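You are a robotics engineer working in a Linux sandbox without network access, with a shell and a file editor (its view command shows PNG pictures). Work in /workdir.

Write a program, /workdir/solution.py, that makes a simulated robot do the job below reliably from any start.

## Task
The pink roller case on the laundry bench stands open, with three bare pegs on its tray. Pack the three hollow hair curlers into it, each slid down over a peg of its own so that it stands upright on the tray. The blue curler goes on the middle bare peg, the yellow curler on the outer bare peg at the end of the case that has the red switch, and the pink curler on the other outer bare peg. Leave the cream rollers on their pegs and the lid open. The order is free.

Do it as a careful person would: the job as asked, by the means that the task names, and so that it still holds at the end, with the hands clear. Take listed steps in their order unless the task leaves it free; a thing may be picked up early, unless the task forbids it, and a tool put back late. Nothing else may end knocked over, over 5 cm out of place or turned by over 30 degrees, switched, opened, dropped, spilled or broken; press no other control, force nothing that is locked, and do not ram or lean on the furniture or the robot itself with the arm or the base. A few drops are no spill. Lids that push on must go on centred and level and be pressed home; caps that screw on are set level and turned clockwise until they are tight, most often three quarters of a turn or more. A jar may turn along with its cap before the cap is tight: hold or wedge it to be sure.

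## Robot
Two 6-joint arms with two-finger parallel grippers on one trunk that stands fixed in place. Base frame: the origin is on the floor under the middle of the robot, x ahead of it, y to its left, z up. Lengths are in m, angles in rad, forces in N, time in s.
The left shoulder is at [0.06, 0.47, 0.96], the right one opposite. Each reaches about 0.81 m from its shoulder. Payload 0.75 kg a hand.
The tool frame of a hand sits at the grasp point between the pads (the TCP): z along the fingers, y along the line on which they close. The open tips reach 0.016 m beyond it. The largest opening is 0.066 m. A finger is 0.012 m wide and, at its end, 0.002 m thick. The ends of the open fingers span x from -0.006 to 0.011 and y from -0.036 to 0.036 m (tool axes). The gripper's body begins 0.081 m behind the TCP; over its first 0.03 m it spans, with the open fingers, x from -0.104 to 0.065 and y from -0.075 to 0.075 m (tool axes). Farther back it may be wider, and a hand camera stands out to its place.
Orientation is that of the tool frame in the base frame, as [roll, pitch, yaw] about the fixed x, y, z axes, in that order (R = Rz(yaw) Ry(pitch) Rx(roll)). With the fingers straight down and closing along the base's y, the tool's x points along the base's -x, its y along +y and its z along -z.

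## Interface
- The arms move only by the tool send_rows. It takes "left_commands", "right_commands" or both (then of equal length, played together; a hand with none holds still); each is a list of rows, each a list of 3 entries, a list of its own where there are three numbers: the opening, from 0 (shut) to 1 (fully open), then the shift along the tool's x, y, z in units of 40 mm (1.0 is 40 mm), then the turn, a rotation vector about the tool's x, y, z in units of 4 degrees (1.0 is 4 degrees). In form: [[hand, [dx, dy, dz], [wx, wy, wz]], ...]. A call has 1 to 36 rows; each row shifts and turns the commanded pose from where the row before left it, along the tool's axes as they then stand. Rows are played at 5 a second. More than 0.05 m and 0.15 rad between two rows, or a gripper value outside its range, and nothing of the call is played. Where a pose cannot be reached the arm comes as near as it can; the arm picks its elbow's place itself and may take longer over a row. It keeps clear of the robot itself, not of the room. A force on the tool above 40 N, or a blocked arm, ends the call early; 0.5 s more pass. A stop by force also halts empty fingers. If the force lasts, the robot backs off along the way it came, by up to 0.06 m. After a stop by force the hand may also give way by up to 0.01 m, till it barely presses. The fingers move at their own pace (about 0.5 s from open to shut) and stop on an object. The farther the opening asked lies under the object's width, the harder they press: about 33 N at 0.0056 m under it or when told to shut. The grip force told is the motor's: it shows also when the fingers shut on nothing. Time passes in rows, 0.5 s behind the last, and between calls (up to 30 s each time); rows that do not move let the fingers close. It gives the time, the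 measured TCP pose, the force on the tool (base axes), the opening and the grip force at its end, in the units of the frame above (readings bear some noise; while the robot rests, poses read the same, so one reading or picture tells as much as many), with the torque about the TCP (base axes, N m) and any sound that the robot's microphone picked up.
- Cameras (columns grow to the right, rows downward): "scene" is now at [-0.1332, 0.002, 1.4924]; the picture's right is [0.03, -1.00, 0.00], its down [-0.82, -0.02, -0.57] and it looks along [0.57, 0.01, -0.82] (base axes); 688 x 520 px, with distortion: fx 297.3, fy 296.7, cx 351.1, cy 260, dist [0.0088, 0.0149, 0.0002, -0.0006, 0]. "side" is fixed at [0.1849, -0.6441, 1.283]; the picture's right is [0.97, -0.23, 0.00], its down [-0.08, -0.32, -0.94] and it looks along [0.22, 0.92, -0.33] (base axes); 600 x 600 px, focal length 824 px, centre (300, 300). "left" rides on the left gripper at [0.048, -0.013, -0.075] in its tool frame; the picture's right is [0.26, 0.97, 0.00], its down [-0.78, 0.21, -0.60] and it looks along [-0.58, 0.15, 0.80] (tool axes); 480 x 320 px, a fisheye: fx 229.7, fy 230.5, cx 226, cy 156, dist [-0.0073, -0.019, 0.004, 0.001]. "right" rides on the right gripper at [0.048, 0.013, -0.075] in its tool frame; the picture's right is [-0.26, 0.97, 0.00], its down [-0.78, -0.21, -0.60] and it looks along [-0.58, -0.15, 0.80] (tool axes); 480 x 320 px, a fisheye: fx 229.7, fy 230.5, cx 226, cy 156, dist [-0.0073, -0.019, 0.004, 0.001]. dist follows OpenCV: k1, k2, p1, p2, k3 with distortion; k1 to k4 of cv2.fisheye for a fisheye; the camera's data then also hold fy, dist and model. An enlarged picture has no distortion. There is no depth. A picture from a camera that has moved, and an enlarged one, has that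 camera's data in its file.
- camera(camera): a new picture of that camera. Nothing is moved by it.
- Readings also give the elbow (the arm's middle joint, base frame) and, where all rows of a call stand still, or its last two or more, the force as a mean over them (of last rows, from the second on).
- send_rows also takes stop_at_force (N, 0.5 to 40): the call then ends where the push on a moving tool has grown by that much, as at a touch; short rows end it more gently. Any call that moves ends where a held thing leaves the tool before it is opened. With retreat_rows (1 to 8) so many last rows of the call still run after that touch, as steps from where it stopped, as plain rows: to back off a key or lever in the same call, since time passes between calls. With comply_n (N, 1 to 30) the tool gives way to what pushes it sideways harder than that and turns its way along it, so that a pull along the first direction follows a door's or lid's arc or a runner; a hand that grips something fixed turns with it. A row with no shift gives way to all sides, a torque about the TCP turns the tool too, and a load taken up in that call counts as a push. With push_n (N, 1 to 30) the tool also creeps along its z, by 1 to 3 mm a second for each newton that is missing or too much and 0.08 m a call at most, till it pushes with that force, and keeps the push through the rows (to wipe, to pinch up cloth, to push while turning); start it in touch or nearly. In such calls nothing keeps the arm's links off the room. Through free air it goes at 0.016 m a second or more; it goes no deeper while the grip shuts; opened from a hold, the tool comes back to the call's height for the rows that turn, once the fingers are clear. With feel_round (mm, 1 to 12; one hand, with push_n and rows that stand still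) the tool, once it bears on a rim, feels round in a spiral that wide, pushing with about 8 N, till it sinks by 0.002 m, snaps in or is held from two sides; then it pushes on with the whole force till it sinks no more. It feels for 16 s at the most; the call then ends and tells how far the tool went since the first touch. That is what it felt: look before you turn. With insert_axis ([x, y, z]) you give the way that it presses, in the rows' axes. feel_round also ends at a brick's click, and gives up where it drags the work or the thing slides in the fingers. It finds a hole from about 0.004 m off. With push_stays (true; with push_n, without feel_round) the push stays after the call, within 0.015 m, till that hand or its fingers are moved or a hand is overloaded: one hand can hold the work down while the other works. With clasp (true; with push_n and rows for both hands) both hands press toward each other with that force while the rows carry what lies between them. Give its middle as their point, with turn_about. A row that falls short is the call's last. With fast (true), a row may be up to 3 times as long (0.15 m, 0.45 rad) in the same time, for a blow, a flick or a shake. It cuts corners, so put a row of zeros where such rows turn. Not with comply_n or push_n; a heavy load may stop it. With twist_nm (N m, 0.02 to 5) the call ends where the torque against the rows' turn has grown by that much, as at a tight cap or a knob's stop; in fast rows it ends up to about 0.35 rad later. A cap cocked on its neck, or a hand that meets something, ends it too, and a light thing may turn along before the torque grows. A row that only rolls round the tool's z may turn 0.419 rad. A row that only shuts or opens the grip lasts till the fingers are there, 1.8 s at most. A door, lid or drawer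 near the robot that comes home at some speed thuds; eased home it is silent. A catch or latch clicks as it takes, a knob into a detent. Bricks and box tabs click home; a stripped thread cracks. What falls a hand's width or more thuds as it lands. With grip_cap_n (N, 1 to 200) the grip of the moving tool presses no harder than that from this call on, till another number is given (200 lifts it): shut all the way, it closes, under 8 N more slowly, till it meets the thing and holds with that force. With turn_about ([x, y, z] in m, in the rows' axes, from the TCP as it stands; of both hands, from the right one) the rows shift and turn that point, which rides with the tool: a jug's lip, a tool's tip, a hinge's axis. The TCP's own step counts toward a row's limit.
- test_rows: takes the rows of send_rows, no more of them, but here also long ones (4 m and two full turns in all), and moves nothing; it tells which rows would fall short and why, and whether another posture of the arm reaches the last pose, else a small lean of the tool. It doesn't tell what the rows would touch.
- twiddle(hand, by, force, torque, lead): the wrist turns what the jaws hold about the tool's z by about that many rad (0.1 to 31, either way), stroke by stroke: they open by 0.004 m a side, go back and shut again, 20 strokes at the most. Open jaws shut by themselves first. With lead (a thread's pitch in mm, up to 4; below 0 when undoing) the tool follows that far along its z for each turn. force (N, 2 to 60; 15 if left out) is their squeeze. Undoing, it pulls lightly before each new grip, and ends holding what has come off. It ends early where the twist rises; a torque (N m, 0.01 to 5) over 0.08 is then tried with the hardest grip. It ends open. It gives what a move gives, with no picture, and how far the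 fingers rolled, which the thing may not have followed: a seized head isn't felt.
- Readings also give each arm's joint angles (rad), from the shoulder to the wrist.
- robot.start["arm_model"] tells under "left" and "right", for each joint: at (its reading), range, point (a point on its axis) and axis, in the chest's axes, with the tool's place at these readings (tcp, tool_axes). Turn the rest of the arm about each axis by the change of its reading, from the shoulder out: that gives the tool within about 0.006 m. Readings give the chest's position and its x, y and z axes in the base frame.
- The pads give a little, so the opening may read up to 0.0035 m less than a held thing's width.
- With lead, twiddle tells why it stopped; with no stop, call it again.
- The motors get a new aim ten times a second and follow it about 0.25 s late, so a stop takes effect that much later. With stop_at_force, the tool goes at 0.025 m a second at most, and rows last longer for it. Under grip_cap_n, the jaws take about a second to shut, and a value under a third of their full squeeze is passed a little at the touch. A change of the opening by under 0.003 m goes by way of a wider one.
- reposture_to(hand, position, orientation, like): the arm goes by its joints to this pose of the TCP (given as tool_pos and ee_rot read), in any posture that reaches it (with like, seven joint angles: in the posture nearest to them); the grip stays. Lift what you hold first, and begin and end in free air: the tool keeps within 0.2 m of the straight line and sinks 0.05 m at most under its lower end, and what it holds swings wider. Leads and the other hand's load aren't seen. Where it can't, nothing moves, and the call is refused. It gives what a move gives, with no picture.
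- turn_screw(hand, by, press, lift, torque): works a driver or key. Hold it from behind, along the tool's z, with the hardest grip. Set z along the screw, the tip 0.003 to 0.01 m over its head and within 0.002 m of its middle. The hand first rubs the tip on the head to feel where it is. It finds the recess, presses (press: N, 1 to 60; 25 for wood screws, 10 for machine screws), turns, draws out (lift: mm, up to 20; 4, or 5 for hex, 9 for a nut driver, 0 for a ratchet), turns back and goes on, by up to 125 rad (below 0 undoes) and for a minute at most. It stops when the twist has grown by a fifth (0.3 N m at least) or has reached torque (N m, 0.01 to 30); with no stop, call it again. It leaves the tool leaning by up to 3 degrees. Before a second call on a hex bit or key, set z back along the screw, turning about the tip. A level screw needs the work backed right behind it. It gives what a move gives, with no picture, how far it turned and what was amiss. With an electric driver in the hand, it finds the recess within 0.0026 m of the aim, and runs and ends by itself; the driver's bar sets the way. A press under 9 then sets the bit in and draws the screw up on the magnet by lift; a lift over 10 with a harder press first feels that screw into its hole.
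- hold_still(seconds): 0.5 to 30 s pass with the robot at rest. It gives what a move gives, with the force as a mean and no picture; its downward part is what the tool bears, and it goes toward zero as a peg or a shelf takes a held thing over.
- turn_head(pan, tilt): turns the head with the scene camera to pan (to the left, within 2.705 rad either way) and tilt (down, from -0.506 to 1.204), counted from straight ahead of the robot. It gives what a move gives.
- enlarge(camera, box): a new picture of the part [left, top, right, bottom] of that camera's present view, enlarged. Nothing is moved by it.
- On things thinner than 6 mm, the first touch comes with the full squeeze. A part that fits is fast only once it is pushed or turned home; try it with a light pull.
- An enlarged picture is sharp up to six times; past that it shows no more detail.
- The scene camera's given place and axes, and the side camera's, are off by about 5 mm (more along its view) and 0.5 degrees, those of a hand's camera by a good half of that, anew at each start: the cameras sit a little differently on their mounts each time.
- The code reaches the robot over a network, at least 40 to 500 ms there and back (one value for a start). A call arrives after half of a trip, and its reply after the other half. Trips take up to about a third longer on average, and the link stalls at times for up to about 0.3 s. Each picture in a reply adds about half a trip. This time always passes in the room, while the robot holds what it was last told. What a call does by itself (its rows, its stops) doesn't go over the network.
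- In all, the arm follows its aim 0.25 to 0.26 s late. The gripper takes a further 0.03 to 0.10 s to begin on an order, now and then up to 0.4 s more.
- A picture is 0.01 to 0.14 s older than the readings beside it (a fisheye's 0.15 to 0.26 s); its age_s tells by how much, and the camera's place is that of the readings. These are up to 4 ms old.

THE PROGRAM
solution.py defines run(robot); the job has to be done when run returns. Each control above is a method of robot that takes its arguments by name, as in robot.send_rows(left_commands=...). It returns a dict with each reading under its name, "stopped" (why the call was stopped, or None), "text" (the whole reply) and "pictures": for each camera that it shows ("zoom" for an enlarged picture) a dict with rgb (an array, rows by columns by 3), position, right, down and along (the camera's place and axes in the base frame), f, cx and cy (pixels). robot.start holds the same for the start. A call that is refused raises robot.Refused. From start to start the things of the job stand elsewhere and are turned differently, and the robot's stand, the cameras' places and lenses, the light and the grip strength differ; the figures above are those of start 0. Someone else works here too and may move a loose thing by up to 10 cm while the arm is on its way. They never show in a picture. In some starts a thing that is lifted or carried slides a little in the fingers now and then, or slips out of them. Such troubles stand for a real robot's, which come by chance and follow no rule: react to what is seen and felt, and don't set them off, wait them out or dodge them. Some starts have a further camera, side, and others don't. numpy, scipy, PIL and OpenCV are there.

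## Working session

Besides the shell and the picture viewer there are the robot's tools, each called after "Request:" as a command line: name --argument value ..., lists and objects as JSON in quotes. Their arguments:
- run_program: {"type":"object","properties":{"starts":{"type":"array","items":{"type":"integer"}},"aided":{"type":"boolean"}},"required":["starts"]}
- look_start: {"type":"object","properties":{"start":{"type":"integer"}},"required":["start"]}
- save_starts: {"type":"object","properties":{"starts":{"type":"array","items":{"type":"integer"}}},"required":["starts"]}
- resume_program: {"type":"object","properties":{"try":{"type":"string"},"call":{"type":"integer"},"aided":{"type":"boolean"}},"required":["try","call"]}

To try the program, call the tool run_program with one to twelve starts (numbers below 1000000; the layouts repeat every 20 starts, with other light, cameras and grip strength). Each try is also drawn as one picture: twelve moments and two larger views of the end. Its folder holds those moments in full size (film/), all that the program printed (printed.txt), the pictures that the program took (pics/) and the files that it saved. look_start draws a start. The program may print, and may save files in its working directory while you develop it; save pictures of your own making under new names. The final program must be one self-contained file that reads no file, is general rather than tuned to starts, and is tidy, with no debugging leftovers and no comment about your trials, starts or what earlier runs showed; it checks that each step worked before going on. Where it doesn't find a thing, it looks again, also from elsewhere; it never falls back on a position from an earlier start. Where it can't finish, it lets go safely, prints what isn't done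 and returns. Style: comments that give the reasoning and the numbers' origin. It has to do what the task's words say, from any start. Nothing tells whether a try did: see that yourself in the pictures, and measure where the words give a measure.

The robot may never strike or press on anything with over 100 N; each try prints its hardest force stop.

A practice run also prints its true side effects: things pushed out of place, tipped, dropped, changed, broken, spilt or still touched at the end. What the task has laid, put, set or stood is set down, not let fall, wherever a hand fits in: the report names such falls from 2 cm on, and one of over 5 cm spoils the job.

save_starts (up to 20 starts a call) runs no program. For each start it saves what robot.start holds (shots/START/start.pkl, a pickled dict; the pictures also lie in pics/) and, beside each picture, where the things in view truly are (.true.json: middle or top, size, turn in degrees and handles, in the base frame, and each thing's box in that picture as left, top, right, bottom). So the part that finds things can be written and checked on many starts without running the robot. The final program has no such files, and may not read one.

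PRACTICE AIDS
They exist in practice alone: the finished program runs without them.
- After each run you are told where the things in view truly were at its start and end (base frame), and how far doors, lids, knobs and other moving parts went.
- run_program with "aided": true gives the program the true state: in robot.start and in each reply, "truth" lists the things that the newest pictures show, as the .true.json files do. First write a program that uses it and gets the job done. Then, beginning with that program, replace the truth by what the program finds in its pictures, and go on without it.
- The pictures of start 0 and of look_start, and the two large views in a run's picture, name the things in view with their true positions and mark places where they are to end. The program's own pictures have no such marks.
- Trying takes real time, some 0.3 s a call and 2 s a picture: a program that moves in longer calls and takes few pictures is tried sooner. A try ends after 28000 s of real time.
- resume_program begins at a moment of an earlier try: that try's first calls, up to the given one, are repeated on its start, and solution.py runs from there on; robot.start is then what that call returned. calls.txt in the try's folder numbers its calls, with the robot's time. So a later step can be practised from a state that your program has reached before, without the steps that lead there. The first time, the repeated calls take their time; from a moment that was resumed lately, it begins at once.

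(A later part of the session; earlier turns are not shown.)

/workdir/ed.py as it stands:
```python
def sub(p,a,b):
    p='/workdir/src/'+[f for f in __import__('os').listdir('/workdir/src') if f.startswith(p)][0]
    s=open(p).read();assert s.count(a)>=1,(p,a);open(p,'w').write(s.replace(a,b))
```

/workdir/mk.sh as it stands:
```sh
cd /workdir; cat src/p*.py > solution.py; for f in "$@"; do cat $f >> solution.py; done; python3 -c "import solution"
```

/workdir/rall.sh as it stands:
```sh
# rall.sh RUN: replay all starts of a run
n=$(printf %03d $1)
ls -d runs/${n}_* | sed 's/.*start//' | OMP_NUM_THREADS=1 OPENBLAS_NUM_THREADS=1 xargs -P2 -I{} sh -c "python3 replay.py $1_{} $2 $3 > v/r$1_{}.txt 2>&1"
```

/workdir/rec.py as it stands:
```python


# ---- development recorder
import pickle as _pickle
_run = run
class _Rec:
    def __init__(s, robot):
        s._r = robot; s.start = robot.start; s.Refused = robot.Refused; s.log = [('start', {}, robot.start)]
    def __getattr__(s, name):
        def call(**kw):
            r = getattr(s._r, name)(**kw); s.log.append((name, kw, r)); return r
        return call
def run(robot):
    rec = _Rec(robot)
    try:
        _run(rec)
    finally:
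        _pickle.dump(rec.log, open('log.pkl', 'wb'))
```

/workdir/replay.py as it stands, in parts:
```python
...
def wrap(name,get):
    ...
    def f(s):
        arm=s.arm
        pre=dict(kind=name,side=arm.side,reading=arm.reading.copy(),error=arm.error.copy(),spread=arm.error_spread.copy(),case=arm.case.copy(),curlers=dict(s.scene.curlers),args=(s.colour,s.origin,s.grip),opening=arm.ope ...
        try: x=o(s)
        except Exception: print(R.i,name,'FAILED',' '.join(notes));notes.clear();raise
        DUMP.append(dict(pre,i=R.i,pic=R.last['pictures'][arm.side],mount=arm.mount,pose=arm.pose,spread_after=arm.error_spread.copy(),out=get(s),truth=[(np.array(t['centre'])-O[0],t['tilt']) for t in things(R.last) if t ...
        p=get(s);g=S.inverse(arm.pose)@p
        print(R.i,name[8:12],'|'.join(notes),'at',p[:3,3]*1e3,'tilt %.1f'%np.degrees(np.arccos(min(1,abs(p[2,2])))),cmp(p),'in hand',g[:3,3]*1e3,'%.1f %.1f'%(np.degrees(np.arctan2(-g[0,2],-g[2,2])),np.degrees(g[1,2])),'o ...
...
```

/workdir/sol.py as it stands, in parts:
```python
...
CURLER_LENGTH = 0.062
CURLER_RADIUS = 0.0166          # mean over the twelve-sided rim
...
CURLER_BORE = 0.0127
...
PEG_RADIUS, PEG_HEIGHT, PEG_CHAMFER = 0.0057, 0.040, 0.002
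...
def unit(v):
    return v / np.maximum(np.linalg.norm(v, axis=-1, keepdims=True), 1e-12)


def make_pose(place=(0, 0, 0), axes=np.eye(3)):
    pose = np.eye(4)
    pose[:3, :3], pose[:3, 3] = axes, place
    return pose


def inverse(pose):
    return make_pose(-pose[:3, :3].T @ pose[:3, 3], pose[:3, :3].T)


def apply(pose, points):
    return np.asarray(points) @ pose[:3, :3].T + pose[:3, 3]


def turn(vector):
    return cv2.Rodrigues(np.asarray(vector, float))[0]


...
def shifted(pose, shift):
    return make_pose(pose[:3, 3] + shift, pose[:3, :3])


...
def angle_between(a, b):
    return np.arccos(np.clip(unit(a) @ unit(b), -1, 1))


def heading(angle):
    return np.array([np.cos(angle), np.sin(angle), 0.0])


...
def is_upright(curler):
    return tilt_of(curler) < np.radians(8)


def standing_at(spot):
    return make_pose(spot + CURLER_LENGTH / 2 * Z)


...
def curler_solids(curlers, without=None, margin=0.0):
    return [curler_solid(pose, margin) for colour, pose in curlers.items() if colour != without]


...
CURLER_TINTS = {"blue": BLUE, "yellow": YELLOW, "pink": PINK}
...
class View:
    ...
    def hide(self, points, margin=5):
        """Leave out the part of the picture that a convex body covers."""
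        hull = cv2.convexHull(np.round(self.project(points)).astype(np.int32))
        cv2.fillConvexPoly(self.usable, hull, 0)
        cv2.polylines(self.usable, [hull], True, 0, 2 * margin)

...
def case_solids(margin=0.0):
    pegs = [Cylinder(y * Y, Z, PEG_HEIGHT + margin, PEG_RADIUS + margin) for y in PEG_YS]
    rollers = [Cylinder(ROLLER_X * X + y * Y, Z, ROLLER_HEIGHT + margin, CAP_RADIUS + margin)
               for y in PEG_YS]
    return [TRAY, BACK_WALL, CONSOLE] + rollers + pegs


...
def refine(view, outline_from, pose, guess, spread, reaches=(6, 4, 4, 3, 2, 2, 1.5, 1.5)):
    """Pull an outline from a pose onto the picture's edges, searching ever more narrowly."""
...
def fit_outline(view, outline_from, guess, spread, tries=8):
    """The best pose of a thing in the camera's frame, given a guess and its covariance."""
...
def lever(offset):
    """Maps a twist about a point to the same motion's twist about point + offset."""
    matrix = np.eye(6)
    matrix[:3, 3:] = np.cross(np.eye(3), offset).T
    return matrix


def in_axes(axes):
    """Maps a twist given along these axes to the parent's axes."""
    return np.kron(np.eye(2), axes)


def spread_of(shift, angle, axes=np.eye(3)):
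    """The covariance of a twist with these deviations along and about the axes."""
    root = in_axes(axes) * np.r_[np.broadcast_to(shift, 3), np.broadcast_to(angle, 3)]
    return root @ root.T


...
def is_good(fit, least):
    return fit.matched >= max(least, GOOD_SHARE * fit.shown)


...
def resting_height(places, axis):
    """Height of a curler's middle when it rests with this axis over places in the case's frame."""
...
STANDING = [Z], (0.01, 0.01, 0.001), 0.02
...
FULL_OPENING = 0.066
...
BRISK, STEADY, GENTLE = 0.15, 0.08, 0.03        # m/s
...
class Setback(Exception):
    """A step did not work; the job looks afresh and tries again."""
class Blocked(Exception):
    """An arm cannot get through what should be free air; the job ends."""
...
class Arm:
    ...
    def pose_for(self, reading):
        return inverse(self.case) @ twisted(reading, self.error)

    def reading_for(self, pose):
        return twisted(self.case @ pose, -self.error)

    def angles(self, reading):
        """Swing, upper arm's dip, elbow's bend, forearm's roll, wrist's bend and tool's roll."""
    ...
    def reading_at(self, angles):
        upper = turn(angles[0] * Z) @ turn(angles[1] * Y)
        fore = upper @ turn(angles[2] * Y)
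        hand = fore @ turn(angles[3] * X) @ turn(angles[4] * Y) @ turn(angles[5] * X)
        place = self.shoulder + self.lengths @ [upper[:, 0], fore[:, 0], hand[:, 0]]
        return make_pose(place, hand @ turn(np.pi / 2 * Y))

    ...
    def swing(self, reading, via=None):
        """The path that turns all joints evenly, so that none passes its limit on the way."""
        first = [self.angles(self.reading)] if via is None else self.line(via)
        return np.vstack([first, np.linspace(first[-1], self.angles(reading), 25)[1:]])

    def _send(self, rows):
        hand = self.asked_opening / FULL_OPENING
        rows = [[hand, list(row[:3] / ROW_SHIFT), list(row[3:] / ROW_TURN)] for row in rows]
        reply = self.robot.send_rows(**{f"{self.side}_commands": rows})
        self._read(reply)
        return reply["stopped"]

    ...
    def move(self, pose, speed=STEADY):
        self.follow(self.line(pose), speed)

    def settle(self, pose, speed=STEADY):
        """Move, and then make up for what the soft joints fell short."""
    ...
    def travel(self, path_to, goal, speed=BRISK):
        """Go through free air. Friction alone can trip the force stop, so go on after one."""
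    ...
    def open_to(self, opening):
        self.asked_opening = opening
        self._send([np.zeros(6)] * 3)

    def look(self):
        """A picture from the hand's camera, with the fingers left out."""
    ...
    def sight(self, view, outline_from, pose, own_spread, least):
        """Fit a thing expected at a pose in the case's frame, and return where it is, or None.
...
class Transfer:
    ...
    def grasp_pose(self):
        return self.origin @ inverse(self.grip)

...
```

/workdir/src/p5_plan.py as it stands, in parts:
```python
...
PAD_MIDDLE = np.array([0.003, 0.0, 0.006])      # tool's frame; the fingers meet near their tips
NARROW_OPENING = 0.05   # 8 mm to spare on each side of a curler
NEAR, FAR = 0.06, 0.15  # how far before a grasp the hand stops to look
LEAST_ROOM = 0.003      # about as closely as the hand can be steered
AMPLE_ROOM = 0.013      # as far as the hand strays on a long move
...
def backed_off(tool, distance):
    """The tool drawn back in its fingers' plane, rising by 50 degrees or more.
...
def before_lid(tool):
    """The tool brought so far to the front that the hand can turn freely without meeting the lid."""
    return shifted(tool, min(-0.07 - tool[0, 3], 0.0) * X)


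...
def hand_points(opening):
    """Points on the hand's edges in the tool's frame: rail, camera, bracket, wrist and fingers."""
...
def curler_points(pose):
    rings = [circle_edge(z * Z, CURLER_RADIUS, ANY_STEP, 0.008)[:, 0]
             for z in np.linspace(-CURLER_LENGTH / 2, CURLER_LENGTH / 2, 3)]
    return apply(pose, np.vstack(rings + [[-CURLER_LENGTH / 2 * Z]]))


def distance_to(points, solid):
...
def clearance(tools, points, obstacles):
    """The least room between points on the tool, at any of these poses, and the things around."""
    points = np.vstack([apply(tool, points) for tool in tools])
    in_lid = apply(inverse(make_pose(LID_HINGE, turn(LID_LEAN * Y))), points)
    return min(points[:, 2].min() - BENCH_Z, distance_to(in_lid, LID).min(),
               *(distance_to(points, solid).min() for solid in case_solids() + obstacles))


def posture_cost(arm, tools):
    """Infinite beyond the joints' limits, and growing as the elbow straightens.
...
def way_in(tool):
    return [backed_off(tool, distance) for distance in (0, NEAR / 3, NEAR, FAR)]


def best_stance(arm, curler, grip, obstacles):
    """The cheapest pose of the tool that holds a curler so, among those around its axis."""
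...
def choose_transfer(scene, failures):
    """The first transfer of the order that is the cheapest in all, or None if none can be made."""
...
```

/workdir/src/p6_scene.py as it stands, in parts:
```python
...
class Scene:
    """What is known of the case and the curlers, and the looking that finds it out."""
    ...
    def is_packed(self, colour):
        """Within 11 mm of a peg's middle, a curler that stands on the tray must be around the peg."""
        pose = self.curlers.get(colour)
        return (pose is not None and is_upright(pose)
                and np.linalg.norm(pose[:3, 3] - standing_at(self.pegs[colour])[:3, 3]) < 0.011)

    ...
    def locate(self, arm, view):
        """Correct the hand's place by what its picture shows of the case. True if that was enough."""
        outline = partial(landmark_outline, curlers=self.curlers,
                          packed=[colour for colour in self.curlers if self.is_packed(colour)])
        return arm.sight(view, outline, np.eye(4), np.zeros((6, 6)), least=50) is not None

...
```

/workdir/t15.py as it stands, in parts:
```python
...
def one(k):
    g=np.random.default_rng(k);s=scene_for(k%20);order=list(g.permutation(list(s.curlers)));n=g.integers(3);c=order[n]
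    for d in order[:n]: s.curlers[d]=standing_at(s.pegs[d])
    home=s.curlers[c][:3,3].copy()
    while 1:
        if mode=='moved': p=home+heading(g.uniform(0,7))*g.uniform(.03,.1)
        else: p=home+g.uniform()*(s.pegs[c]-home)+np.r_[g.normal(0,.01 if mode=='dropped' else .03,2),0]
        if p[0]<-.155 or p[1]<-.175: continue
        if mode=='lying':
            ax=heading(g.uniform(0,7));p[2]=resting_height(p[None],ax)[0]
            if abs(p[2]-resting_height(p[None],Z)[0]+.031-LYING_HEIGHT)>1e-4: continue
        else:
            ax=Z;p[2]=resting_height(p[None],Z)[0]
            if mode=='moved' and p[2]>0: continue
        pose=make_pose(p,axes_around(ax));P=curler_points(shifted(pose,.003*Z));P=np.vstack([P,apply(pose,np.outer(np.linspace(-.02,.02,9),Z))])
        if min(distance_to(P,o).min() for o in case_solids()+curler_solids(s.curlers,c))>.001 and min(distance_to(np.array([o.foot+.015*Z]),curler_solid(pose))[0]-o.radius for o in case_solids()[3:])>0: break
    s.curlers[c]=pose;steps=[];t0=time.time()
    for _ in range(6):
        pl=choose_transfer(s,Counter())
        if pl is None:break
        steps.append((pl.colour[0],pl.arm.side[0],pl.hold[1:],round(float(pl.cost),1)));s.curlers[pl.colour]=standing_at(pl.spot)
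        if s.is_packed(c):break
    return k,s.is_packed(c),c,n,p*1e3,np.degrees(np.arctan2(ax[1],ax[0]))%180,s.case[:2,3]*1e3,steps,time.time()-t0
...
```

View /workdir/v/a.png

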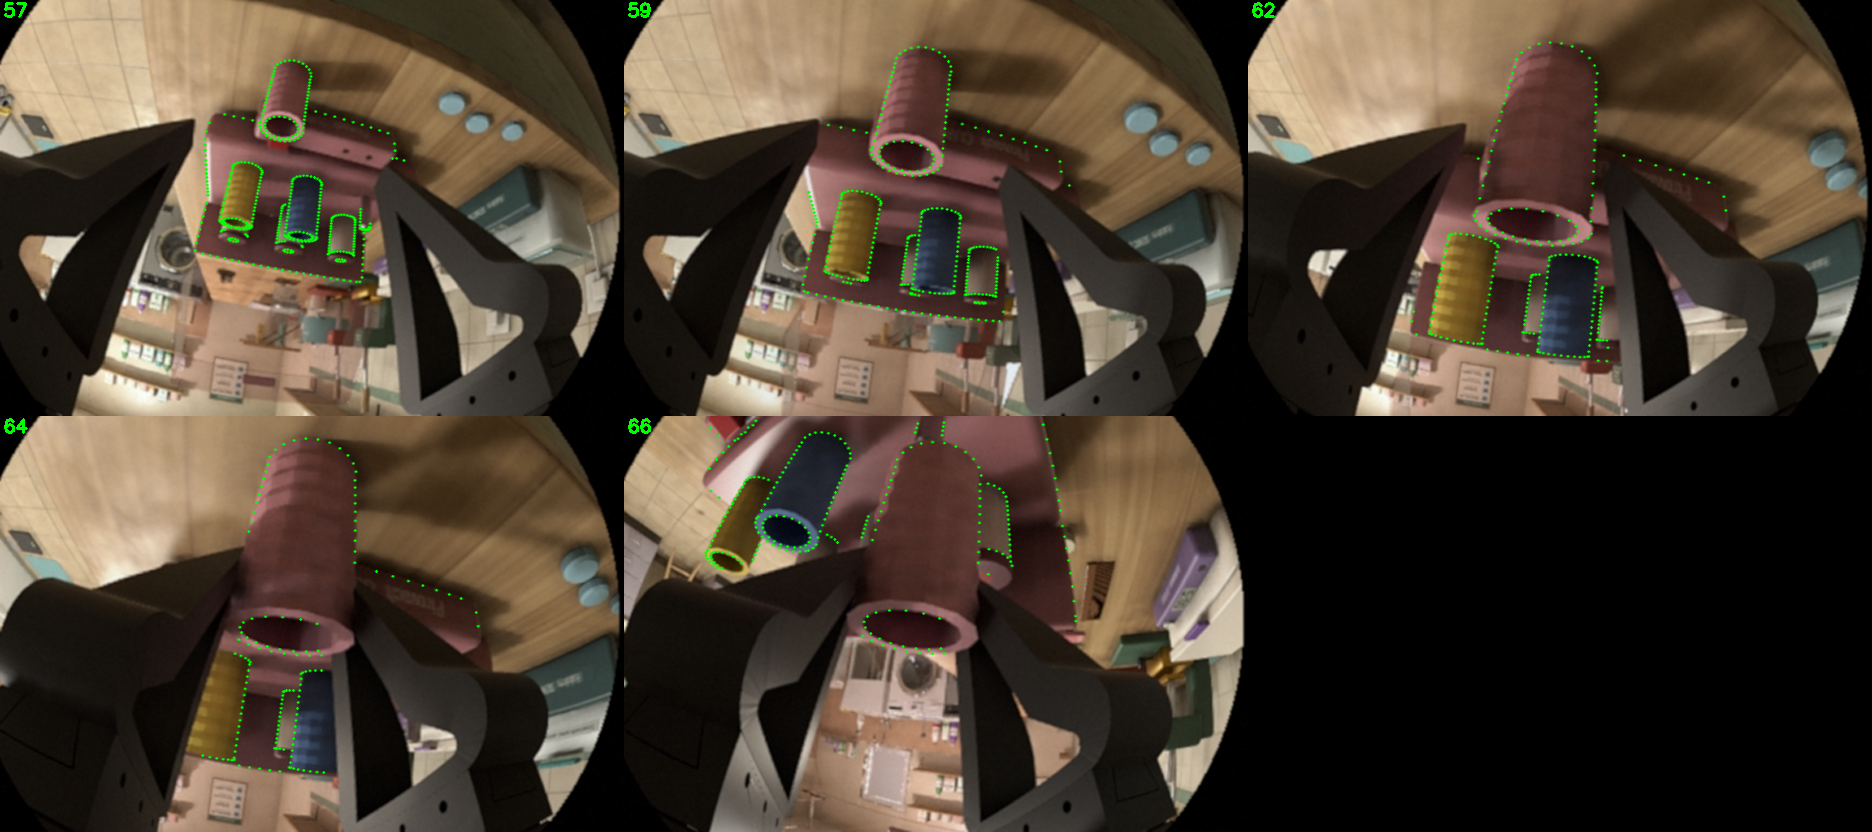

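```bash
cd /workdir; for c in pink blue yellow; do grep -h "found $c" v/r8_*.txt | grep -v "not found" | sed -E 's/.*\[ *(\S+) +(\S+) +(\S+)\] tilt [0-9]+ ([0-9]+)\/([0-9]+)=.*/\3 \4/' | awk -v c=$c '{k=($1>20)?"peg":"bench"; print c,k,$2}' ; done | sort -k1,2 -k3n | awk '{k=$1" "$2; if(n[k]++<10) s[k]=s[k]" "$3} END{for(k in s) print k,n[k],s[k]}'; grep -h "not found" v/r8_*.txt | awk '{print $4}' | sort | uniq -c; grep -h " found" v/r8_*.txt | grep est-true | sed -E 's/.*est-true \[(.*)\] true.*/\1/' | awk '{d=sqrt($1^2+$2^2+$3^2); print d}' | sort -n | tail -4; grep -h " orig" v/r8_*.txt | sed -E 's/.*\|(blue|pink|yell) [0-9]+\/[0-9]+=([0-9.]+).*/\2 \1/' | sort -n | head -8 | paste -s;  grep -h " orig" v/r8_*.txt | sed -E 's/.*case ([0-9]+)\/[0-9]+=([0-9.]+).*/\2 \1/' | sort -n | head -8 | paste -s; grep -ho "fing [0-9/=.]*" v/r8_*.txt | paste -s
```

```text
pink peg 21  87 87 89 89 90 90 90 91 92 92
yellow peg 23  110 111 111 114 115 116 116 116 117 118
pink bench 38  73 74 78 82 84 84 85 101 101 103
blue peg 28  117 117 118 118 119 119 119 119 120 120
yellow bench 40  65 65 68 68 76 77 78 84 86 86
blue bench 33  72 78 81 84 86 91 94 95 95 97
      3 blue
     19 pink
     11 yellow
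3.75366
3.9
4.70106
5.55878
0.52 yell	0.52 yell	0.54 yell	0.55 yell	0.56 yell	0.58 pink	0.58 yell	0.59 pink
0.29 14	0.29 15	0.30 25	0.33 27	0.33 81	0.36 13	0.38 134	0.38 16
fing 81/108=0.75	fing 97/108=0.90	fing 97/108=0.91	fing 96/108=0.89	fing 93/108=0.87	fing 93/108=0.86	fing 90/108=0.84	fing 95/108=0.88	fing 97/108=0.90	fing 92/108=0.86	fing 90/108=0.84	fing 86/108=0.80	fing 97/108=0.90	fing 90/108=0.84	fing 98/108=0.91	fing 99/108=0.92	fing 96/108=0.89
```

```bash
cd /workdir; cat > src/p7_job.py <<'E'
# -------------------------------------------------------------------- the job

HOVER = PEG_HEIGHT + 0.009      # height of a curler's lower end while it is lined up over a peg
ROUNDS = 12                     # three are needed when nothing goes wrong

Offset = namedtuple("Offset", "aside height case_seen")     # of a curler's lower end from its spot


class Transfer:
    """One hand takes one curler and stands it on a spot."""

    def __init__(self, scene, plan):
        self.scene, self.arm, self.colour, self.spot = scene, plan.arm, plan.colour, plan.spot
        self.grip = plan.grip           # the curler in the tool's frame: as meant, later as seen
        self.grasp_pose = plan.tool     # the tool where it takes the curler

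    def run(self):
        try:
            self.reach()
            self.grasp()
            self.carry()
            self.thread()
            self.set_down()
        except (Setback, Blocked):
            if self.arm.holding:
                self.put_back()
            raise
        finally:
            self.let_go()

    @property
    def obstacles(self):
        return self.scene.fixtures + curler_solids(self.scene.curlers, self.colour)

    def outline_at(self, pose):
        others = curler_solids(self.scene.curlers, self.colour, 0.002)
        return partial(curler_outline, colour=self.colour, pose=pose, others=others)

    def look_at_origin(self):
        """Find the hand's place by the case, and the curler's by the hand."""
        view, expected = self.arm.look(), self.grasp_pose @ self.grip
        self.scene.locate(self.arm, view)
        spread = (spread_of((0.005, 0.005, 0.001), 0.005) if is_upright(expected)
                  else spread_of(0.004, 0.08))
        found = self.arm.sight(view, self.outline_at(expected), expected, spread, least=30)
        if found is None:
            raise Setback(f"the {self.colour} curler is not where it was")
        self.scene.curlers[self.colour], self.grasp_pose = found, found @ inverse(self.grip)
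        return view

    def check_way_in(self, view):
        """Someone may have moved this curler or another, so that the fingers no longer fit in."""
        scene, camera = self.scene, self.arm.pose @ self.arm.mount
        for colour in scene.curlers:
            if colour != self.colour and not scene.is_packed(colour):
                others = curler_solids(scene.curlers, colour)
                pose = find_curler(view, camera, colour, others, [STANDING])
                if pose is not None:
                    scene.curlers[colour] = pose
        if clearance(way_in(self.grasp_pose), hand_points(NARROW_OPENING), self.obstacles) <= 0:
            raise Setback(f"there is no longer room around the {self.colour} curler")

    def reach(self):
        """Bring the open fingers around the curler, looking three times on the way."""
        arm = self.arm
        arm.asked_opening = FULL_OPENING
        arm.travel(arm.swing, arm.reading_for(before_lid(backed_off(self.grasp_pose, FAR))))
        for distance in (FAR, NEAR):
            arm.move(backed_off(self.grasp_pose, distance))
            self.check_way_in(self.look_at_origin())
        arm.open_to(NARROW_OPENING)
        for allowed in (0.0025, 0.003, 0.004, 0.005):   # the pads reach 6 mm to either side
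            arm.settle(self.grasp_pose)
            self.look_at_origin()
            if np.linalg.norm(self.grasp_pose[:3, 3] - arm.pose[:3, 3]) < allowed:
                return
        raise Setback(f"the fingers do not get around the {self.colour} curler")

    def grasp(self):
        self.grip = inverse(self.arm.pose) @ self.scene.curlers.pop(self.colour)
        self.grip[1, 3] = 0             # the fingers centre it
        self.arm.open_to(0.0)
        self.look_at_held()

    def look_at_held(self):
        """Find how the curler sits in the fingers, and the hand's place by the case."""
        arm = self.arm
        if not arm.holding:
            raise Setback(f"the {self.colour} curler is not in the fingers")
        view, to_camera = arm.look(), inverse(arm.mount)
        outline, guess = self.outline_at(arm.pose @ self.grip), to_camera @ self.grip
        # Between flat pads it can slide along them and swing about the line through them.
        # A free fit wanders with the picture's grain, so it counts only where it clearly wins.
        about = in_axes(to_camera[:3, :3]) @ lever(self.grip[:3, 3] - PAD_MIDDLE)
        slide = about @ spread_of((0.005, 0.0015, 0.005), (0.03, 0.12, 0.03)) @ about.T
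        still = refine(view, outline, guess, guess, slide / 50, (2, 2, 1.5, 1.5))
        slid = fit_outline(view, outline, guess, slide, tries=24)
        fit = slid if slid.matched > 1.1 * still.matched else still
        if not is_good(fit, 25):
            raise Setback(f"the {self.colour} curler is not seen in the fingers")
        self.grip = arm.mount @ fit.pose
        view.hide(curler_points(fit.pose))
        case_seen = self.scene.locate(arm, view)
        foot = apply(arm.pose @ self.grip, -CURLER_LENGTH / 2 * Z) - self.spot
        return Offset(np.linalg.norm(foot[:2]), foot[2], case_seen)

    def at_height(self, tool, height):
        """The tool raised or lowered till the curler's lowest point is at this height."""
        return shifted(tool, (height - curler_points(tool @ self.grip)[:, 2].min()) * Z)

    def haul(self, tool):
        """Lift the curler and take it to above a pose of the tool, no higher than it takes."""
        arm = self.arm
        points = np.vstack([hand_points(2 * CURLER_RADIUS), curler_points(self.grip)])

        def lowest_path(goal):
            paths = [arm.swing(arm.reading_for(self.at_height(goal, height)),
                               via=self.at_height(arm.pose, height))
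                     for height in np.arange(PEG_HEIGHT + AMPLE_ROOM + 0.002, 0.13, 0.005)]
            rooms = [clearance([arm.pose_for(arm.reading_at(row)) for row in path[-SWING_POINTS:]],
                               points, self.obstacles) for path in paths]
            if max(rooms) < LEAST_ROOM:
                raise Setback(f"there is no free way for the {self.colour} curler")
            return paths[np.argmax(np.minimum(rooms, AMPLE_ROOM))]

        arm.travel(lowest_path, tool, STEADY)

    def carry(self):
        stance = best_stance(self.arm, standing_at(self.spot), self.grip, self.obstacles)
        if stance.tool is None:
            raise Setback(f"the {self.colour} curler sits too crookedly in the fingers")
        self.haul(stance.tool)
        self.look_at_held()

    def tool_over_spot(self, height):
        """The tool, turned no more than it takes, with the curler upright over the spot."""
        pose = self.arm.pose
        axis = (pose @ self.grip)[:3, 2]
        axes = turn(unit(np.cross(axis, Z)) * angle_between(axis, Z)) @ pose[:3, :3]
        middle = self.spot + (height + CURLER_LENGTH / 2) * Z
        tool = make_pose(middle - axes @ self.grip[:3, 3], axes)
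        room = clearance([tool], hand_points(NARROW_OPENING), self.obstacles)
        if room <= 0 or posture_cost(self.arm, [tool]) == np.inf:
            raise Setback(f"the {self.colour} curler has slid too far in the fingers")
        return tool

    def thread(self):
        """Line the curler up over the peg, within less than half its play, and slide it half on."""
        for _ in range(8):
            self.arm.settle(self.tool_over_spot(HOVER), GENTLE)
            offset = self.look_at_held()
            if offset.case_seen and offset.aside < 0.0025:
                self.arm.move(self.tool_over_spot(PEG_HEIGHT / 2), GENTLE)
                offset = self.look_at_held()
                if offset.aside < CURLER_BORE and offset.height < PEG_HEIGHT - 0.005:
                    return
                # Its rim has met the peg's top. Lift it off before lining it up again.
                self.arm.move(self.at_height(self.arm.pose, HOVER), GENTLE)
        raise Setback(f"the {self.colour} curler does not go onto the peg")

    def set_down(self):
        """Lower it onto the tray. The soft joints take up the millimetres by which that is off."""
        for allowed in (0.002, 0.003, 0.004, 0.006):
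            self.arm.move(self.tool_over_spot(0.0005), GENTLE)
            if self.look_at_held().height < allowed:
                return
        raise Setback(f"the {self.colour} curler does not go down")

    def put_back(self):
        """Return the curler to where it was taken from, rather than let go of it in the air."""
        curler = self.grasp_pose @ self.grip
        lacking = resting_height(curler[None, :3, 3], curler[:3, 2])[0] - curler[2, 3]
        self.haul(self.grasp_pose)
        self.arm.travel(self.arm.line, shifted(self.grasp_pose, max(lacking, 0) * Z), GENTLE)

    def let_go(self):
        arm = self.arm
        arm.open_to(NARROW_OPENING)
        arm.travel(arm.line, backed_off(arm.pose, max(FAR - arm.pose[2, 3], NEAR / 3)), STEADY)
        arm.travel(arm.line, before_lid(arm.pose))


def pack(scene):
    """Work in rounds until a fresh look shows nothing more that can be done."""
    failures, finished = Counter(), set()
    for rounds_left in range(ROUNDS, -1, -1):
        plan = None
        try:
            scene.survey()
            # A transfer that broke off is done over, even if the curler has come down on its peg.
            waiting = [colour for colour in scene.curlers
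                       if not (colour in finished and scene.is_packed(colour))]
            plan = choose_transfer(scene, waiting, failures) if rounds_left else None
            if plan is None:
                return
            finished.discard(plan.colour)
            Transfer(scene, plan).run()
            finished.add(plan.colour)
        except Setback as setback:
            print(f"Looking again: {setback}.")
            if plan:
                failures[plan.colour, plan.arm.side, plan.hold] += 1


def run(robot):
    scene = Scene(robot)
    try:
        pack(scene)
    except (Blocked, robot.Refused) as reason:
        print(f"Cannot go on: {reason}.")
    for colour in CURLER_TINTS:
        if scene.is_packed(colour):
            print(f"The {colour} curler stands on its peg.")
        else:
            state = "is not on its peg" if colour in scene.curlers else "is not seen on its peg"
            print(f"Not done: the {colour} curler {state}.")
E
python3 - <<'E'
from ed import sub
sub('p5',"def choose_transfer(scene, failures):","def choose_transfer(scene, waiting, failures):")
sub('p5',"""    waiting = [colour for colour in scene.curlers if not scene.is_packed(colour)]
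""","")
sub('p6',"""    def obstacles(self, without):
        return self.fixtures + curler_solids(self.curlers, without)

""","")
sub('p4',"self.angles(reading), 25)[1:]])","self.angles(reading), SWING_POINTS)[1:]])")
sub('p4',"""TURN_RATE = 0.55                                # rad/s, three quarters of what rows allow
""","""TURN_RATE = 0.55                                # rad/s, three quarters of what rows allow
LINE_POINTS, SWING_POINTS = 16, 25              # about a centimetre apart on the longest moves
""")
sub('p4',"np.linspace(0, 1, 16)","np.linspace(0, 1, LINE_POINTS)")
sub('p4',"""        self.asked_opening = opening
        self._send([np.zeros(6)] * 3)
""","""        \"\"\"A stop by force halts the fingers as well, so the order is repeated after one.\"\"\"
        self.asked_opening = opening
        for _ in range(4):
            if not self._send([np.zeros(6)] * 3) and self.opening > opening - 0.004:
                return
        raise Blocked(f"the {self.side} hand's fingers do not move")
""")
E
sed -i 's/choose_transfer(s,Counter())/choose_transfer(s,[x for x in s.curlers if not s.is_packed(x)],Counter())/' t15.py
sed -i 's/s\.origin/s.grasp_pose@s.grip/g' replay.py
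cat > inj_mix.py <<'E'


# ---- development faults: wrong belief, blind head, forced put-back
_st = dict(n=0, rng=None, blind=None, back=0)
_survey, _find, _thread = Scene.survey, find_curler, Transfer.thread
def survey(self):
    if _st['rng'] is None:
        _st['rng'] = np.random.default_rng(int(np.asarray(self.robot.start['pictures']['scene']['rgb'], np.int64).sum()))
    g = _st['rng']; _st['n'] += 1
    _st['blind'] = g.choice(list(CURLER_TINTS)) if _st['n'] == 2 else None
    _st['skip'] = int(g.integers(2, 5))
    _survey(self); _st['blind'] = None
    if _st['n'] in (1, 4, 6):
        for c in self.curlers:
            while not self.is_packed(c):
                p = shifted(self.curlers[c], heading(g.uniform(0, 7)) * g.uniform(.015, .08))
                if p[0, 3] > -.16 and p[1, 3] > -.19 and min(distance_to(curler_points(p), o).min() for o in case_solids() + curler_solids(self.curlers, c)) > .012:
                    print('BELIEF', c, np.round((p - self.curlers[c])[:2, 3], 3)); self.curlers[c] = p; break
def find_curler(view, camera, colour, *a):
    if colour == _st['blind']:
        _st['skip'] -= 1
        p = _find(view, camera, colour, *a); print('BLIND', colour, None if p is None else np.round(p[:3, 3], 3))
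        return None if _st['skip'] >= 0 else p
    return _find(view, camera, colour, *a)
def thread(self):
    _thread(self); _st['back'] += 1
    if _st['back'] == 1:
        raise Setback('FORCED')
Scene.survey, Transfer.thread = survey, thread
E
sh mk.sh inj_mix.py rec.py
```

```text
(no output)
```

Request:
run_program --starts '[117,118,129,132]' --aided true

```text
start 117: the program ran to its end; ended at 306 s after 131 calls; force stops 0; side effects: none; picture: runs/010_start117/film.png
truly, at the start (base frame, m): hair curler middle [0.36, 0.009, 0.891], turned -4.0 degrees; front left roller peg top [0.474, 0.16, 0.9], turned -90.0 degrees; hair curler middle [0.455, -0.072, 0.891], turned -104.0 degrees; front middle roller peg top [0.474, 0.09, 0.9], turned -90.0 degrees; hair curler middle [0.359, -0.053, 0.891], turned -126.0 degrees; front right roller peg top [0.474, 0.02, 0.9], turned -90.0 degrees; ultrasonic cleaning tablet middle [0.332, 0.185, 0.864], turned 180.0 degrees; ultrasonic cleaning tablet middle [0.34, 0.225, 0.864], turned 180.0 degrees; roller set switch middle [0.414, 0.045, 0.894], turned to -0.0 degrees (shut 0.0, open 20.0); ultrasonic cleaning tablet middle [0.328, 0.27, 0.864], turned 180.0 degrees; heated roller middle [0.546, 0.16, 0.929], turned -90.0 degrees; heated roller middle [0.546, 0.09, 0.929], turned -90.0 degrees; heated roller set middle [0.494, 0.09, 0.917], turned -90.0 degrees; roller set lid middle [0.618, 0.09, 1.077], turned to 115.0 degrees (shut 0.0, open 115.0); heated roller middle [0.546, 0.02, 0.929], turned -90.0 degrees; ultrasonic cleaner start button middle [0.51, 0.344, 0.923], slid to -0.0 (shut 0.0, open 0.003)
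truly, at the end (base frame, m): hair curler middle [0.476, 0.16, 0.931], turned 46.0 degrees; front left roller peg top [0.474, 0.16, 0.9], turned -90.0 degrees; hair curler middle [0.477, 0.092, 0.931], turned -134.0 degrees; front middle roller peg top [0.474, 0.09, 0.9], turned -90.0 degrees; hair curler middle [0.476, 0.021, 0.931], turned -127.0 degrees; front right roller peg top [0.474, 0.02, 0.9], turned -90.0 degrees; ultrasonic cleaner lid middle [0.45, 0.428, 0.97], turned to -0.0 degrees (shut 0.0, open 105.0); ultrasonic cleaner middle [0.45, 0.415, 0.912], turned 0.0 degrees; ultrasonic cleaner start button middle [0.51, 0.344, 0.923], slid to -0.0 (shut 0.0, open 0.003); ultrasonic cleaning tablet middle [0.328, 0.27, 0.864], turned 180.0 degrees; ultrasonic cleaning tablet middle [0.34, 0.225, 0.864], turned 180.0 degrees; ultrasonic cleaning tablet middle [0.332, 0.185, 0.864], turned 180.0 degrees; ultrasonic cleaner plug middle [0.41, 0.687, 1.0], turned 0.0 degrees; heated roller middle [0.546, 0.16, 0.929], turned -90.0 degrees; ultrasonic cleaner cord middle [0.418, 0.615, 0.885]; heated roller middle [0.546, 0.09, 0.929], turned -90.0 degrees
truly, parts that move: roller set switch turns from 0 (shut) to 20 (open) degrees: -0 at the start, -0 to -0 on the way, -0 at the end; roller set lid turns from 0 (shut) to 115 (open) degrees: 115 at the start, 115 to 115 on the way, 115 at the end; ultrasonic cleaner start button slides from 0 (shut) to 3 (open) mm: -0 at the start, -0 to -0 on the way, -0 at the end; ultrasonic cleaner lid turns from 0 (shut) to 105 (open) degrees: -0 at the start, -0 to -0 on the way, -0 at the end; peg drawer slides from 0 (shut) to 320 (open) mm: 0 at the start, 0 to 0 on the way, 0 at the end
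BELIEF blue [0.044 0.012]
BELIEF yellow [-0.018 -0.007]
BELIEF pink [ 0.003 -0.015]
Looking again: the blue curler is not where it was.
BLIND blue [-0.019 -0.162 -0.009]
BLIND blue [-0.019 -0.162 -0.009]
BLIND blue [-0.063  0.256 -0.005]
BLIND blue [ 0.169  0.262 -0.002]
BLIND blue [-0.019 -0.162 -0.01 ]
Looking again: FORCED.
BELIEF yellow [ 0.053 -0.045]
BELIEF pink [ 0.016 -0.02 ]
The blue curler stands on its peg.
The yellow curler stands on its peg.
The pink curler stands on its peg.

start 118: the program ran to its end; ended at 277 s after 127 calls; force stops 0; side effects: none; picture: runs/010_start118/film.png
truly, at the start (base frame, m): hair curler middle [0.352, 0.086, 0.891], turned -74.0 degrees; front left roller peg top [0.474, 0.21, 0.9], turned -90.0 degrees; hair curler middle [0.432, -0.02, 0.891], turned -68.0 degrees; front middle roller peg top [0.474, 0.14, 0.9], turned -90.0 degrees; hair curler middle [0.363, -0.03, 0.891], turned -72.0 degrees; front right roller peg top [0.474, 0.07, 0.9], turned -90.0 degrees; ultrasonic cleaning tablet middle [0.34, 0.275, 0.864], turned -180.0 degrees; ultrasonic cleaning tablet middle [0.332, 0.235, 0.864], turned -180.0 degrees; ultrasonic cleaning tablet middle [0.328, 0.32, 0.864], turned -180.0 degrees; roller set switch middle [0.414, 0.095, 0.894], turned to -0.0 degrees (shut 0.0, open 20.0); heated roller middle [0.546, 0.21, 0.929], turned -90.0 degrees; ultrasonic cleaner lid middle [0.45, 0.478, 0.97], turned to -0.0 degrees (shut 0.0, open 105.0); ultrasonic cleaner start button middle [0.51, 0.394, 0.923], slid to -0.0 (shut 0.0, open 0.003); heated roller middle [0.546, 0.14, 0.929], turned -90.0 degrees; heated roller set middle [0.494, 0.14, 0.917], turned -90.0 degrees; ultrasonic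 cleaner middle [0.45, 0.465, 0.912], turned 0.0 degrees
truly, at the end (base frame, m): hair curler middle [0.474, 0.208, 0.931], turned -88.0 degrees; front left roller peg top [0.474, 0.21, 0.9], turned -90.0 degrees; hair curler middle [0.475, 0.14, 0.931], turned -30.0 degrees; front middle roller peg top [0.474, 0.14, 0.9], turned -90.0 degrees; hair curler middle [0.474, 0.07, 0.931], turned -72.0 degrees; front right roller peg top [0.474, 0.07, 0.9], turned -90.0 degrees; ultrasonic cleaner lid middle [0.45, 0.478, 0.97], turned to -0.0 degrees (shut 0.0, open 105.0); ultrasonic cleaning tablet middle [0.328, 0.32, 0.864], turned -180.0 degrees; ultrasonic cleaner start button middle [0.51, 0.394, 0.923], slid to -0.0 (shut 0.0, open 0.003); ultrasonic cleaning tablet middle [0.34, 0.275, 0.864], turned -180.0 degrees; ultrasonic cleaner middle [0.45, 0.465, 0.912], turned 0.0 degrees; ultrasonic cleaning tablet middle [0.332, 0.235, 0.864], turned -180.0 degrees; heated roller middle [0.546, 0.21, 0.929], turned -90.0 degrees; roller set switch middle [0.414, 0.095, 0.894], turned to -0.0 degrees (shut 0.0, open 20.0); heated roller middle [0.546, 0.14, 0.929], turned -90.0 degrees; roller set lid middle [0.618, 0.14, 1.077], turned to 115.0 degrees (shut 0.0, open 115.0)
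truly, parts that move: roller set switch turns from 0 (shut) to 20 (open) degrees: -0 at the start, -0 to -0 on the way, -0 at the end; ultrasonic cleaner lid turns from 0 (shut) to 105 (open) degrees: -0 at the start, -0 to -0 on the way, -0 at the end; ultrasonic cleaner start button slides from 0 (shut) to 3 (open) mm: -0 at the start, -0 to -0 on the way, -0 at the end; roller set lid turns from 0 (shut) to 115 (open) degrees: 115 at the start, 115 to 115 on the way, 115 at the end; peg drawer slides from 0 (shut) to 320 (open) mm: 0 at the start, 0 to 0 on the way, 0 at the end
BELIEF blue [ 0.027 -0.028]
BELIEF yellow [-0.014 -0.014]
BELIEF pink [-0.035 -0.019]
Looking again: FORCED.
BLIND yellow [-0.111 -0.17  -0.009]
BLIND yellow [-0.111 -0.17  -0.009]
BLIND yellow [-0.12  -0.14  -0.011]
BLIND yellow None
BLIND yellow [-0.111 -0.171 -0.009]
BELIEF pink [-0.03   0.069]
Looking again: the pink curler is not where it was.
The blue curler stands on its peg.
The yellow curler stands on its peg.
The pink curler stands on its peg.

start 129: the program ran to its end; ended at 227 s after 115 calls; force stops 0; side effects: none; picture: runs/010_start129/film.png
truly, at the start (base frame, m): hair curler middle [0.414, 0.017, 0.891], turned 84.0 degrees; front left roller peg top [0.524, 0.16, 0.9], turned -90.0 degrees; hair curler middle [0.478, -0.076, 0.891], turned -102.0 degrees; front middle roller peg top [0.524, 0.09, 0.9], turned -90.0 degrees; hair curler middle [0.411, -0.049, 0.891], turned -115.0 degrees; front right roller peg top [0.524, 0.02, 0.9], turned -90.0 degrees; ultrasonic cleaning tablet middle [0.382, 0.185, 0.864], turned -180.0 degrees; roller set switch middle [0.464, 0.045, 0.894], turned to -0.0 degrees (shut 0.0, open 20.0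); ultrasonic cleaning tablet middle [0.39, 0.225, 0.864], turned -180.0 degrees; ultrasonic cleaning tablet middle [0.378, 0.27, 0.864], turned -180.0 degrees; heated roller set middle [0.544, 0.09, 0.917], turned -90.0 degrees; heated roller middle [0.596, 0.09, 0.929], turned -90.0 degrees; heated roller middle [0.596, 0.16, 0.929], turned -90.0 degrees; heated roller middle [0.596, 0.02, 0.929], turned -90.0 degrees; roller set lid middle [0.668, 0.09, 1.077], turned to 115.0 degrees (shut 0.0, open 115.0); ultrasonic cleaner start button middle [0.56, 0.344, 0.923], slid to -0.0 (shut 0.0, open 0.003)
truly, at the end (base frame, m): hair curler middle [0.525, 0.159, 0.931], turned 56.0 degrees; front left roller peg top [0.524, 0.16, 0.9], turned -90.0 degrees; hair curler middle [0.525, 0.09, 0.931], turned -72.0 degrees; front middle roller peg top [0.524, 0.09, 0.9], turned -90.0 degrees; hair curler middle [0.526, 0.022, 0.931], turned -141.0 degrees; front right roller peg top [0.524, 0.02, 0.9], turned -90.0 degrees; ultrasonic cleaner lid middle [0.5, 0.428, 0.97], turned to -0.0 degrees (shut 0.0, open 105.0); ultrasonic cleaning tablet middle [0.378, 0.27, 0.864], turned -180.0 degrees; ultrasonic cleaner middle [0.5, 0.415, 0.912], turned 0.0 degrees; ultrasonic cleaning tablet middle [0.39, 0.225, 0.864], turned -180.0 degrees; ultrasonic cleaner start button middle [0.56, 0.344, 0.923], slid to -0.0 (shut 0.0, open 0.003); ultrasonic cleaning tablet middle [0.382, 0.185, 0.864], turned -180.0 degrees; ultrasonic cleaner plug middle [0.46, 0.687, 1.0], turned 0.0 degrees; ultrasonic cleaner cord middle [0.468, 0.615, 0.885]; heated roller middle [0.596, 0.16, 0.929], turned -90.0 degrees; roller set switch middle [0.464, 0.045, 0.894], turned to -0.0 degrees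 (shut 0.0, open 20.0)
truly, parts that move: roller set switch turns from 0 (shut) to 20 (open) degrees: -0 at the start, -0 to -0 on the way, -0 at the end; roller set lid turns from 0 (shut) to 115 (open) degrees: 115 at the start, 115 to 115 on the way, 115 at the end; ultrasonic cleaner start button slides from 0 (shut) to 3 (open) mm: -0 at the start, -0 to -0 on the way, -0 at the end; ultrasonic cleaner lid turns from 0 (shut) to 105 (open) degrees: -0 at the start, -0 to -0 on the way, -0 at the end; peg drawer slides from 0 (shut) to 320 (open) mm: 0 at the start, 0 to 0 on the way, 0 at the end
BELIEF blue [0.027 0.01 ]
BELIEF yellow [-0.042 -0.024]
BELIEF pink [-0.006 -0.049]
Looking again: FORCED.
BLIND blue [-0.049 -0.161 -0.009]
BLIND blue [-0.049 -0.161 -0.009]
BLIND blue None
BLIND blue [ 0.172  0.264 -0.003]
BELIEF blue [0.023 0.   ]
The blue curler stands on its peg.
The yellow curler stands on its peg.
The pink curler stands on its peg.

start 132: the program ran to its end; ended at 268 s after 135 calls; force stops 0; side effects: none; picture: runs/010_start132/film.png
truly, at the start (base frame, m): hair curler middle [0.411, 0.053, 0.891], turned 85.0 degrees; front left roller peg top [0.524, 0.21, 0.9], turned -90.0 degrees; hair curler middle [0.481, -0.027, 0.891], turned -150.0 degrees; front middle roller peg top [0.524, 0.14, 0.9], turned -90.0 degrees; hair curler middle [0.414, 0.001, 0.891], turned -170.0 degrees; front right roller peg top [0.524, 0.07, 0.9], turned -90.0 degrees; ultrasonic cleaning tablet middle [0.382, 0.235, 0.864], turned 180.0 degrees; ultrasonic cleaning tablet middle [0.39, 0.275, 0.864], turned 180.0 degrees; roller set switch middle [0.464, 0.095, 0.894], turned to -0.0 degrees (shut 0.0, open 20.0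); ultrasonic cleaning tablet middle [0.378, 0.32, 0.864], turned 180.0 degrees; heated roller middle [0.596, 0.21, 0.929], turned -90.0 degrees; heated roller middle [0.596, 0.14, 0.929], turned -90.0 degrees; heated roller set middle [0.544, 0.14, 0.917], turned -90.0 degrees; heated roller middle [0.596, 0.07, 0.929], turned -90.0 degrees; roller set lid middle [0.668, 0.14, 1.077], turned to 115.0 degrees (shut 0.0, open 115.0); ultrasonic cleaner lid middle [0.5, 0.478, 0.97], turned to -0.0 degrees (shut 0.0, open 105.0)
truly, at the end (base frame, m): hair curler middle [0.525, 0.209, 0.931], turned 104.0 degrees; front left roller peg top [0.524, 0.21, 0.9], turned -90.0 degrees; hair curler middle [0.525, 0.139, 0.931], turned -132.0 degrees; front middle roller peg top [0.524, 0.14, 0.9], turned -90.0 degrees; hair curler middle [0.523, 0.071, 0.931], turned -159.0 degrees; front right roller peg top [0.524, 0.07, 0.9], turned -90.0 degrees; ultrasonic cleaner lid middle [0.5, 0.478, 0.97], turned to -0.0 degrees (shut 0.0, open 105.0); ultrasonic cleaning tablet middle [0.378, 0.32, 0.864], turned 180.0 degrees; ultrasonic cleaning tablet middle [0.39, 0.275, 0.864], turned 180.0 degrees; ultrasonic cleaning tablet middle [0.382, 0.235, 0.864], turned 180.0 degrees; ultrasonic cleaner middle [0.5, 0.465, 0.912], turned 0.0 degrees; ultrasonic cleaner start button middle [0.56, 0.394, 0.923], slid to -0.0 (shut 0.0, open 0.003); heated roller middle [0.596, 0.21, 0.929], turned -90.0 degrees; roller set switch middle [0.464, 0.095, 0.894], turned to -0.0 degrees (shut 0.0, open 20.0); heated roller middle [0.596, 0.14, 0.929], turned -90.0 degrees; heated roller set middle [0.544, 0.14, 0.917], turned -90.0 degrees
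truly, parts that move: roller set switch turns from 0 (shut) to 20 (open) degrees: -0 at the start, -0 to -0 on the way, -0 at the end; roller set lid turns from 0 (shut) to 115 (open) degrees: 115 at the start, 115 to 115 on the way, 115 at the end; ultrasonic cleaner lid turns from 0 (shut) to 105 (open) degrees: -0 at the start, -0 to -0 on the way, -0 at the end; ultrasonic cleaner start button slides from 0 (shut) to 3 (open) mm: -0 at the start, -0 to -0 on the way, -0 at the end; peg drawer slides from 0 (shut) to 320 (open) mm: 0 at the start, 0 to 0 on the way, 0 at the end
BELIEF blue [0.073 0.004]
BELIEF yellow [0.019 0.006]
BELIEF pink [-0.033 -0.062]
Looking again: the blue curler is not where it was.
BLIND pink [-0.113 -0.087 -0.009]
BLIND pink [-0.113 -0.087 -0.009]
BLIND pink [-0.113 -0.09  -0.009]
Looking again: FORCED.
BELIEF blue [-0.011 -0.011]
BELIEF yellow [-0.001  0.079]
Looking again: the yellow curler is not where it was.
BELIEF blue [0.053 0.003]
Looking again: the blue curler is not where it was.
The blue curler stands on its peg.
The yellow curler stands on its peg.
The pink curler stands on its peg.
```

```bash
cd /workdir; sh rall.sh 10; for s in 117 118; do grep -B1 -A1 BLIND v/r10_$s.txt | cut -c1-200 | grep -v "^--"; done; grep -A7 -h "BELIEF pink" v/r10_118.txt v/r10_129.txt | cut -c1-200
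```

```text
Looking again: the blue curler is not where it was.
BLIND blue [ -0.0  -0.2  -0.0]
13 not found blue
13 found pink [-114.1 -81.1  -8.7] tilt 1 104/151=0.69 tint 1.00 est-true [ -0.1  -0.1   0.3] true tilt 0 
BLIND blue [ -0.0  -0.2  -0.0]
14 not found blue
BLIND blue [ -0.1   0.3  -0.0]
16 not found blue
BLIND blue [  0.2   0.3  -0.0]
18 not found blue
BLIND blue [ -0.0  -0.2  -0.0]
21 found blue [-18.9 -162.0 -10.1] tilt 0 128/154=0.84 tint 1.00 est-true [  0.1   0.0  -1.1] true tilt 0 case 262/401=0.65
33 found blue [-43.1 -161.3  -9.1] tilt 1 121/154=0.79 tint 1.00 est-true [ -0.1  -0.3  -0.1] true tilt 0 case 470/653=0.72
BLIND yellow [ -0.1  -0.2  -0.0]
33 not found yellow
33 found pink [-121.7 -54.2  -8.8] tilt 1 109/146=0.75 tint 1.00 est-true [  0.3  -0.2   0.2] true tilt 0 
BLIND yellow [ -0.1  -0.2  -0.0]
34 not found yellow
BLIND yellow [ -0.1  -0.1  -0.0]
36 not found yellow
BLIND yellow None
38 not found yellow
BLIND yellow [ -0.1  -0.2  -0.0]
41 found yellow [-110.9 -170.6  -9.1] tilt 1 71/154=0.46 tint 1.00 est-true [  0.1  -0.6  -0.1] true tilt 0 fing 93/108=0.86 case 310/576=0.54
BELIEF pink [ -0.0  -0.0]
5 PLAN ('blue', 'left', (40, 0.012), np.float64(2.0), array([  0.0,   0.0,   0.0])) 5.1s
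8 orig fing 88/108=0.82|case 219/283=0.78|blue 113/126=0.90 at [-40.6 -162.4 -11.2] tilt 0.6 est-true [  1.4  -2.4  -2.2] true tilt 0 in hand [ 37.8  -8.8 141.9] 40.0 -1.6 op 0.066
8 not found yellow
8 not found pink
10 orig case 78/146=0.54|blue 128/154=0.84 at [-41.2 -161.4 -10.5] tilt 0.5 est-true [  0.8  -1.4  -1.5] true tilt 0 in hand [ 12.4  -2.4  75.3] 40.6 0.3 op 0.066
10 found yellow [-111.0 -170.7  -9.8] tilt 0 96/114=0.85 tint 1.00 est-true [ -0.0  -0.7  -0.8] true tilt 0 
10 not found pink
--
BELIEF pink [ -0.0   0.1]
95 PLAN ('pink', 'left', (30, 0.012), np.float64(0.8), array([  0.0,  70.0,   0.0])) 0.3s
98 look_at_origin FAILED case 302/518=0.58 pink 13/149=0.09
Looking again: the pink curler is not where it was.
103 found blue [  0.7  -0.4  31.2] tilt 1 121/154=0.79 tint 1.00 est-true [ -0.3  -0.4   0.2] true tilt 0 case 375/528=0.71
103 found yellow [ -0.2 -70.7  31.1] tilt 0 116/154=0.75 tint 1.00 est-true [ -0.2  -0.7   0.1] true tilt 0 
103 found pink [-121.6 -54.2  -8.8] tilt 1 109/146=0.75 tint 1.00 est-true [  0.4  -0.2   0.2] true tilt 0 
103 PLAN ('pink', 'left', (35, 0.012), np.float64(1.1), array([  0.0,  70.0,   0.0])) 0.3s
--
BELIEF pink [ -0.0  -0.0]
5 PLAN ('blue', 'right', (55, 0.012), np.float64(4.8), array([  0.0,   0.0,   0.0])) 7.4s
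8 orig fing 94/108=0.87|case 269/583=0.46|blue 75/90=0.84 at [-45.5 -166.1 -10.1] tilt 0.4 est-true [  0.5  -0.1  -1.1] true tilt 0 in hand [ 59.4  12.8 154.4] 56.0 5.8 op 0.0661
8 not found yellow
8 found pink [-108.6 -77.2  -9.0] tilt 1 81/117=0.70 tint 0.65 est-true [  1.4  -4.2   0.0] true tilt 0 
10 orig case 219/497=0.44|blue 100/127=0.79 at [-46.2 -167.6  -9.8] tilt 0.4 est-true [ -0.2  -1.6  -0.8] true tilt 0 in hand [ 30.2   2.6  70.2] 55.2 0.1 op 0.0661
10 found yellow [-113.0 -141.0  -9.7] tilt 1 91/121=0.75 tint 1.00 est-true [ -0.0  -2.0  -0.7] true tilt 0 
10 not found pink
```

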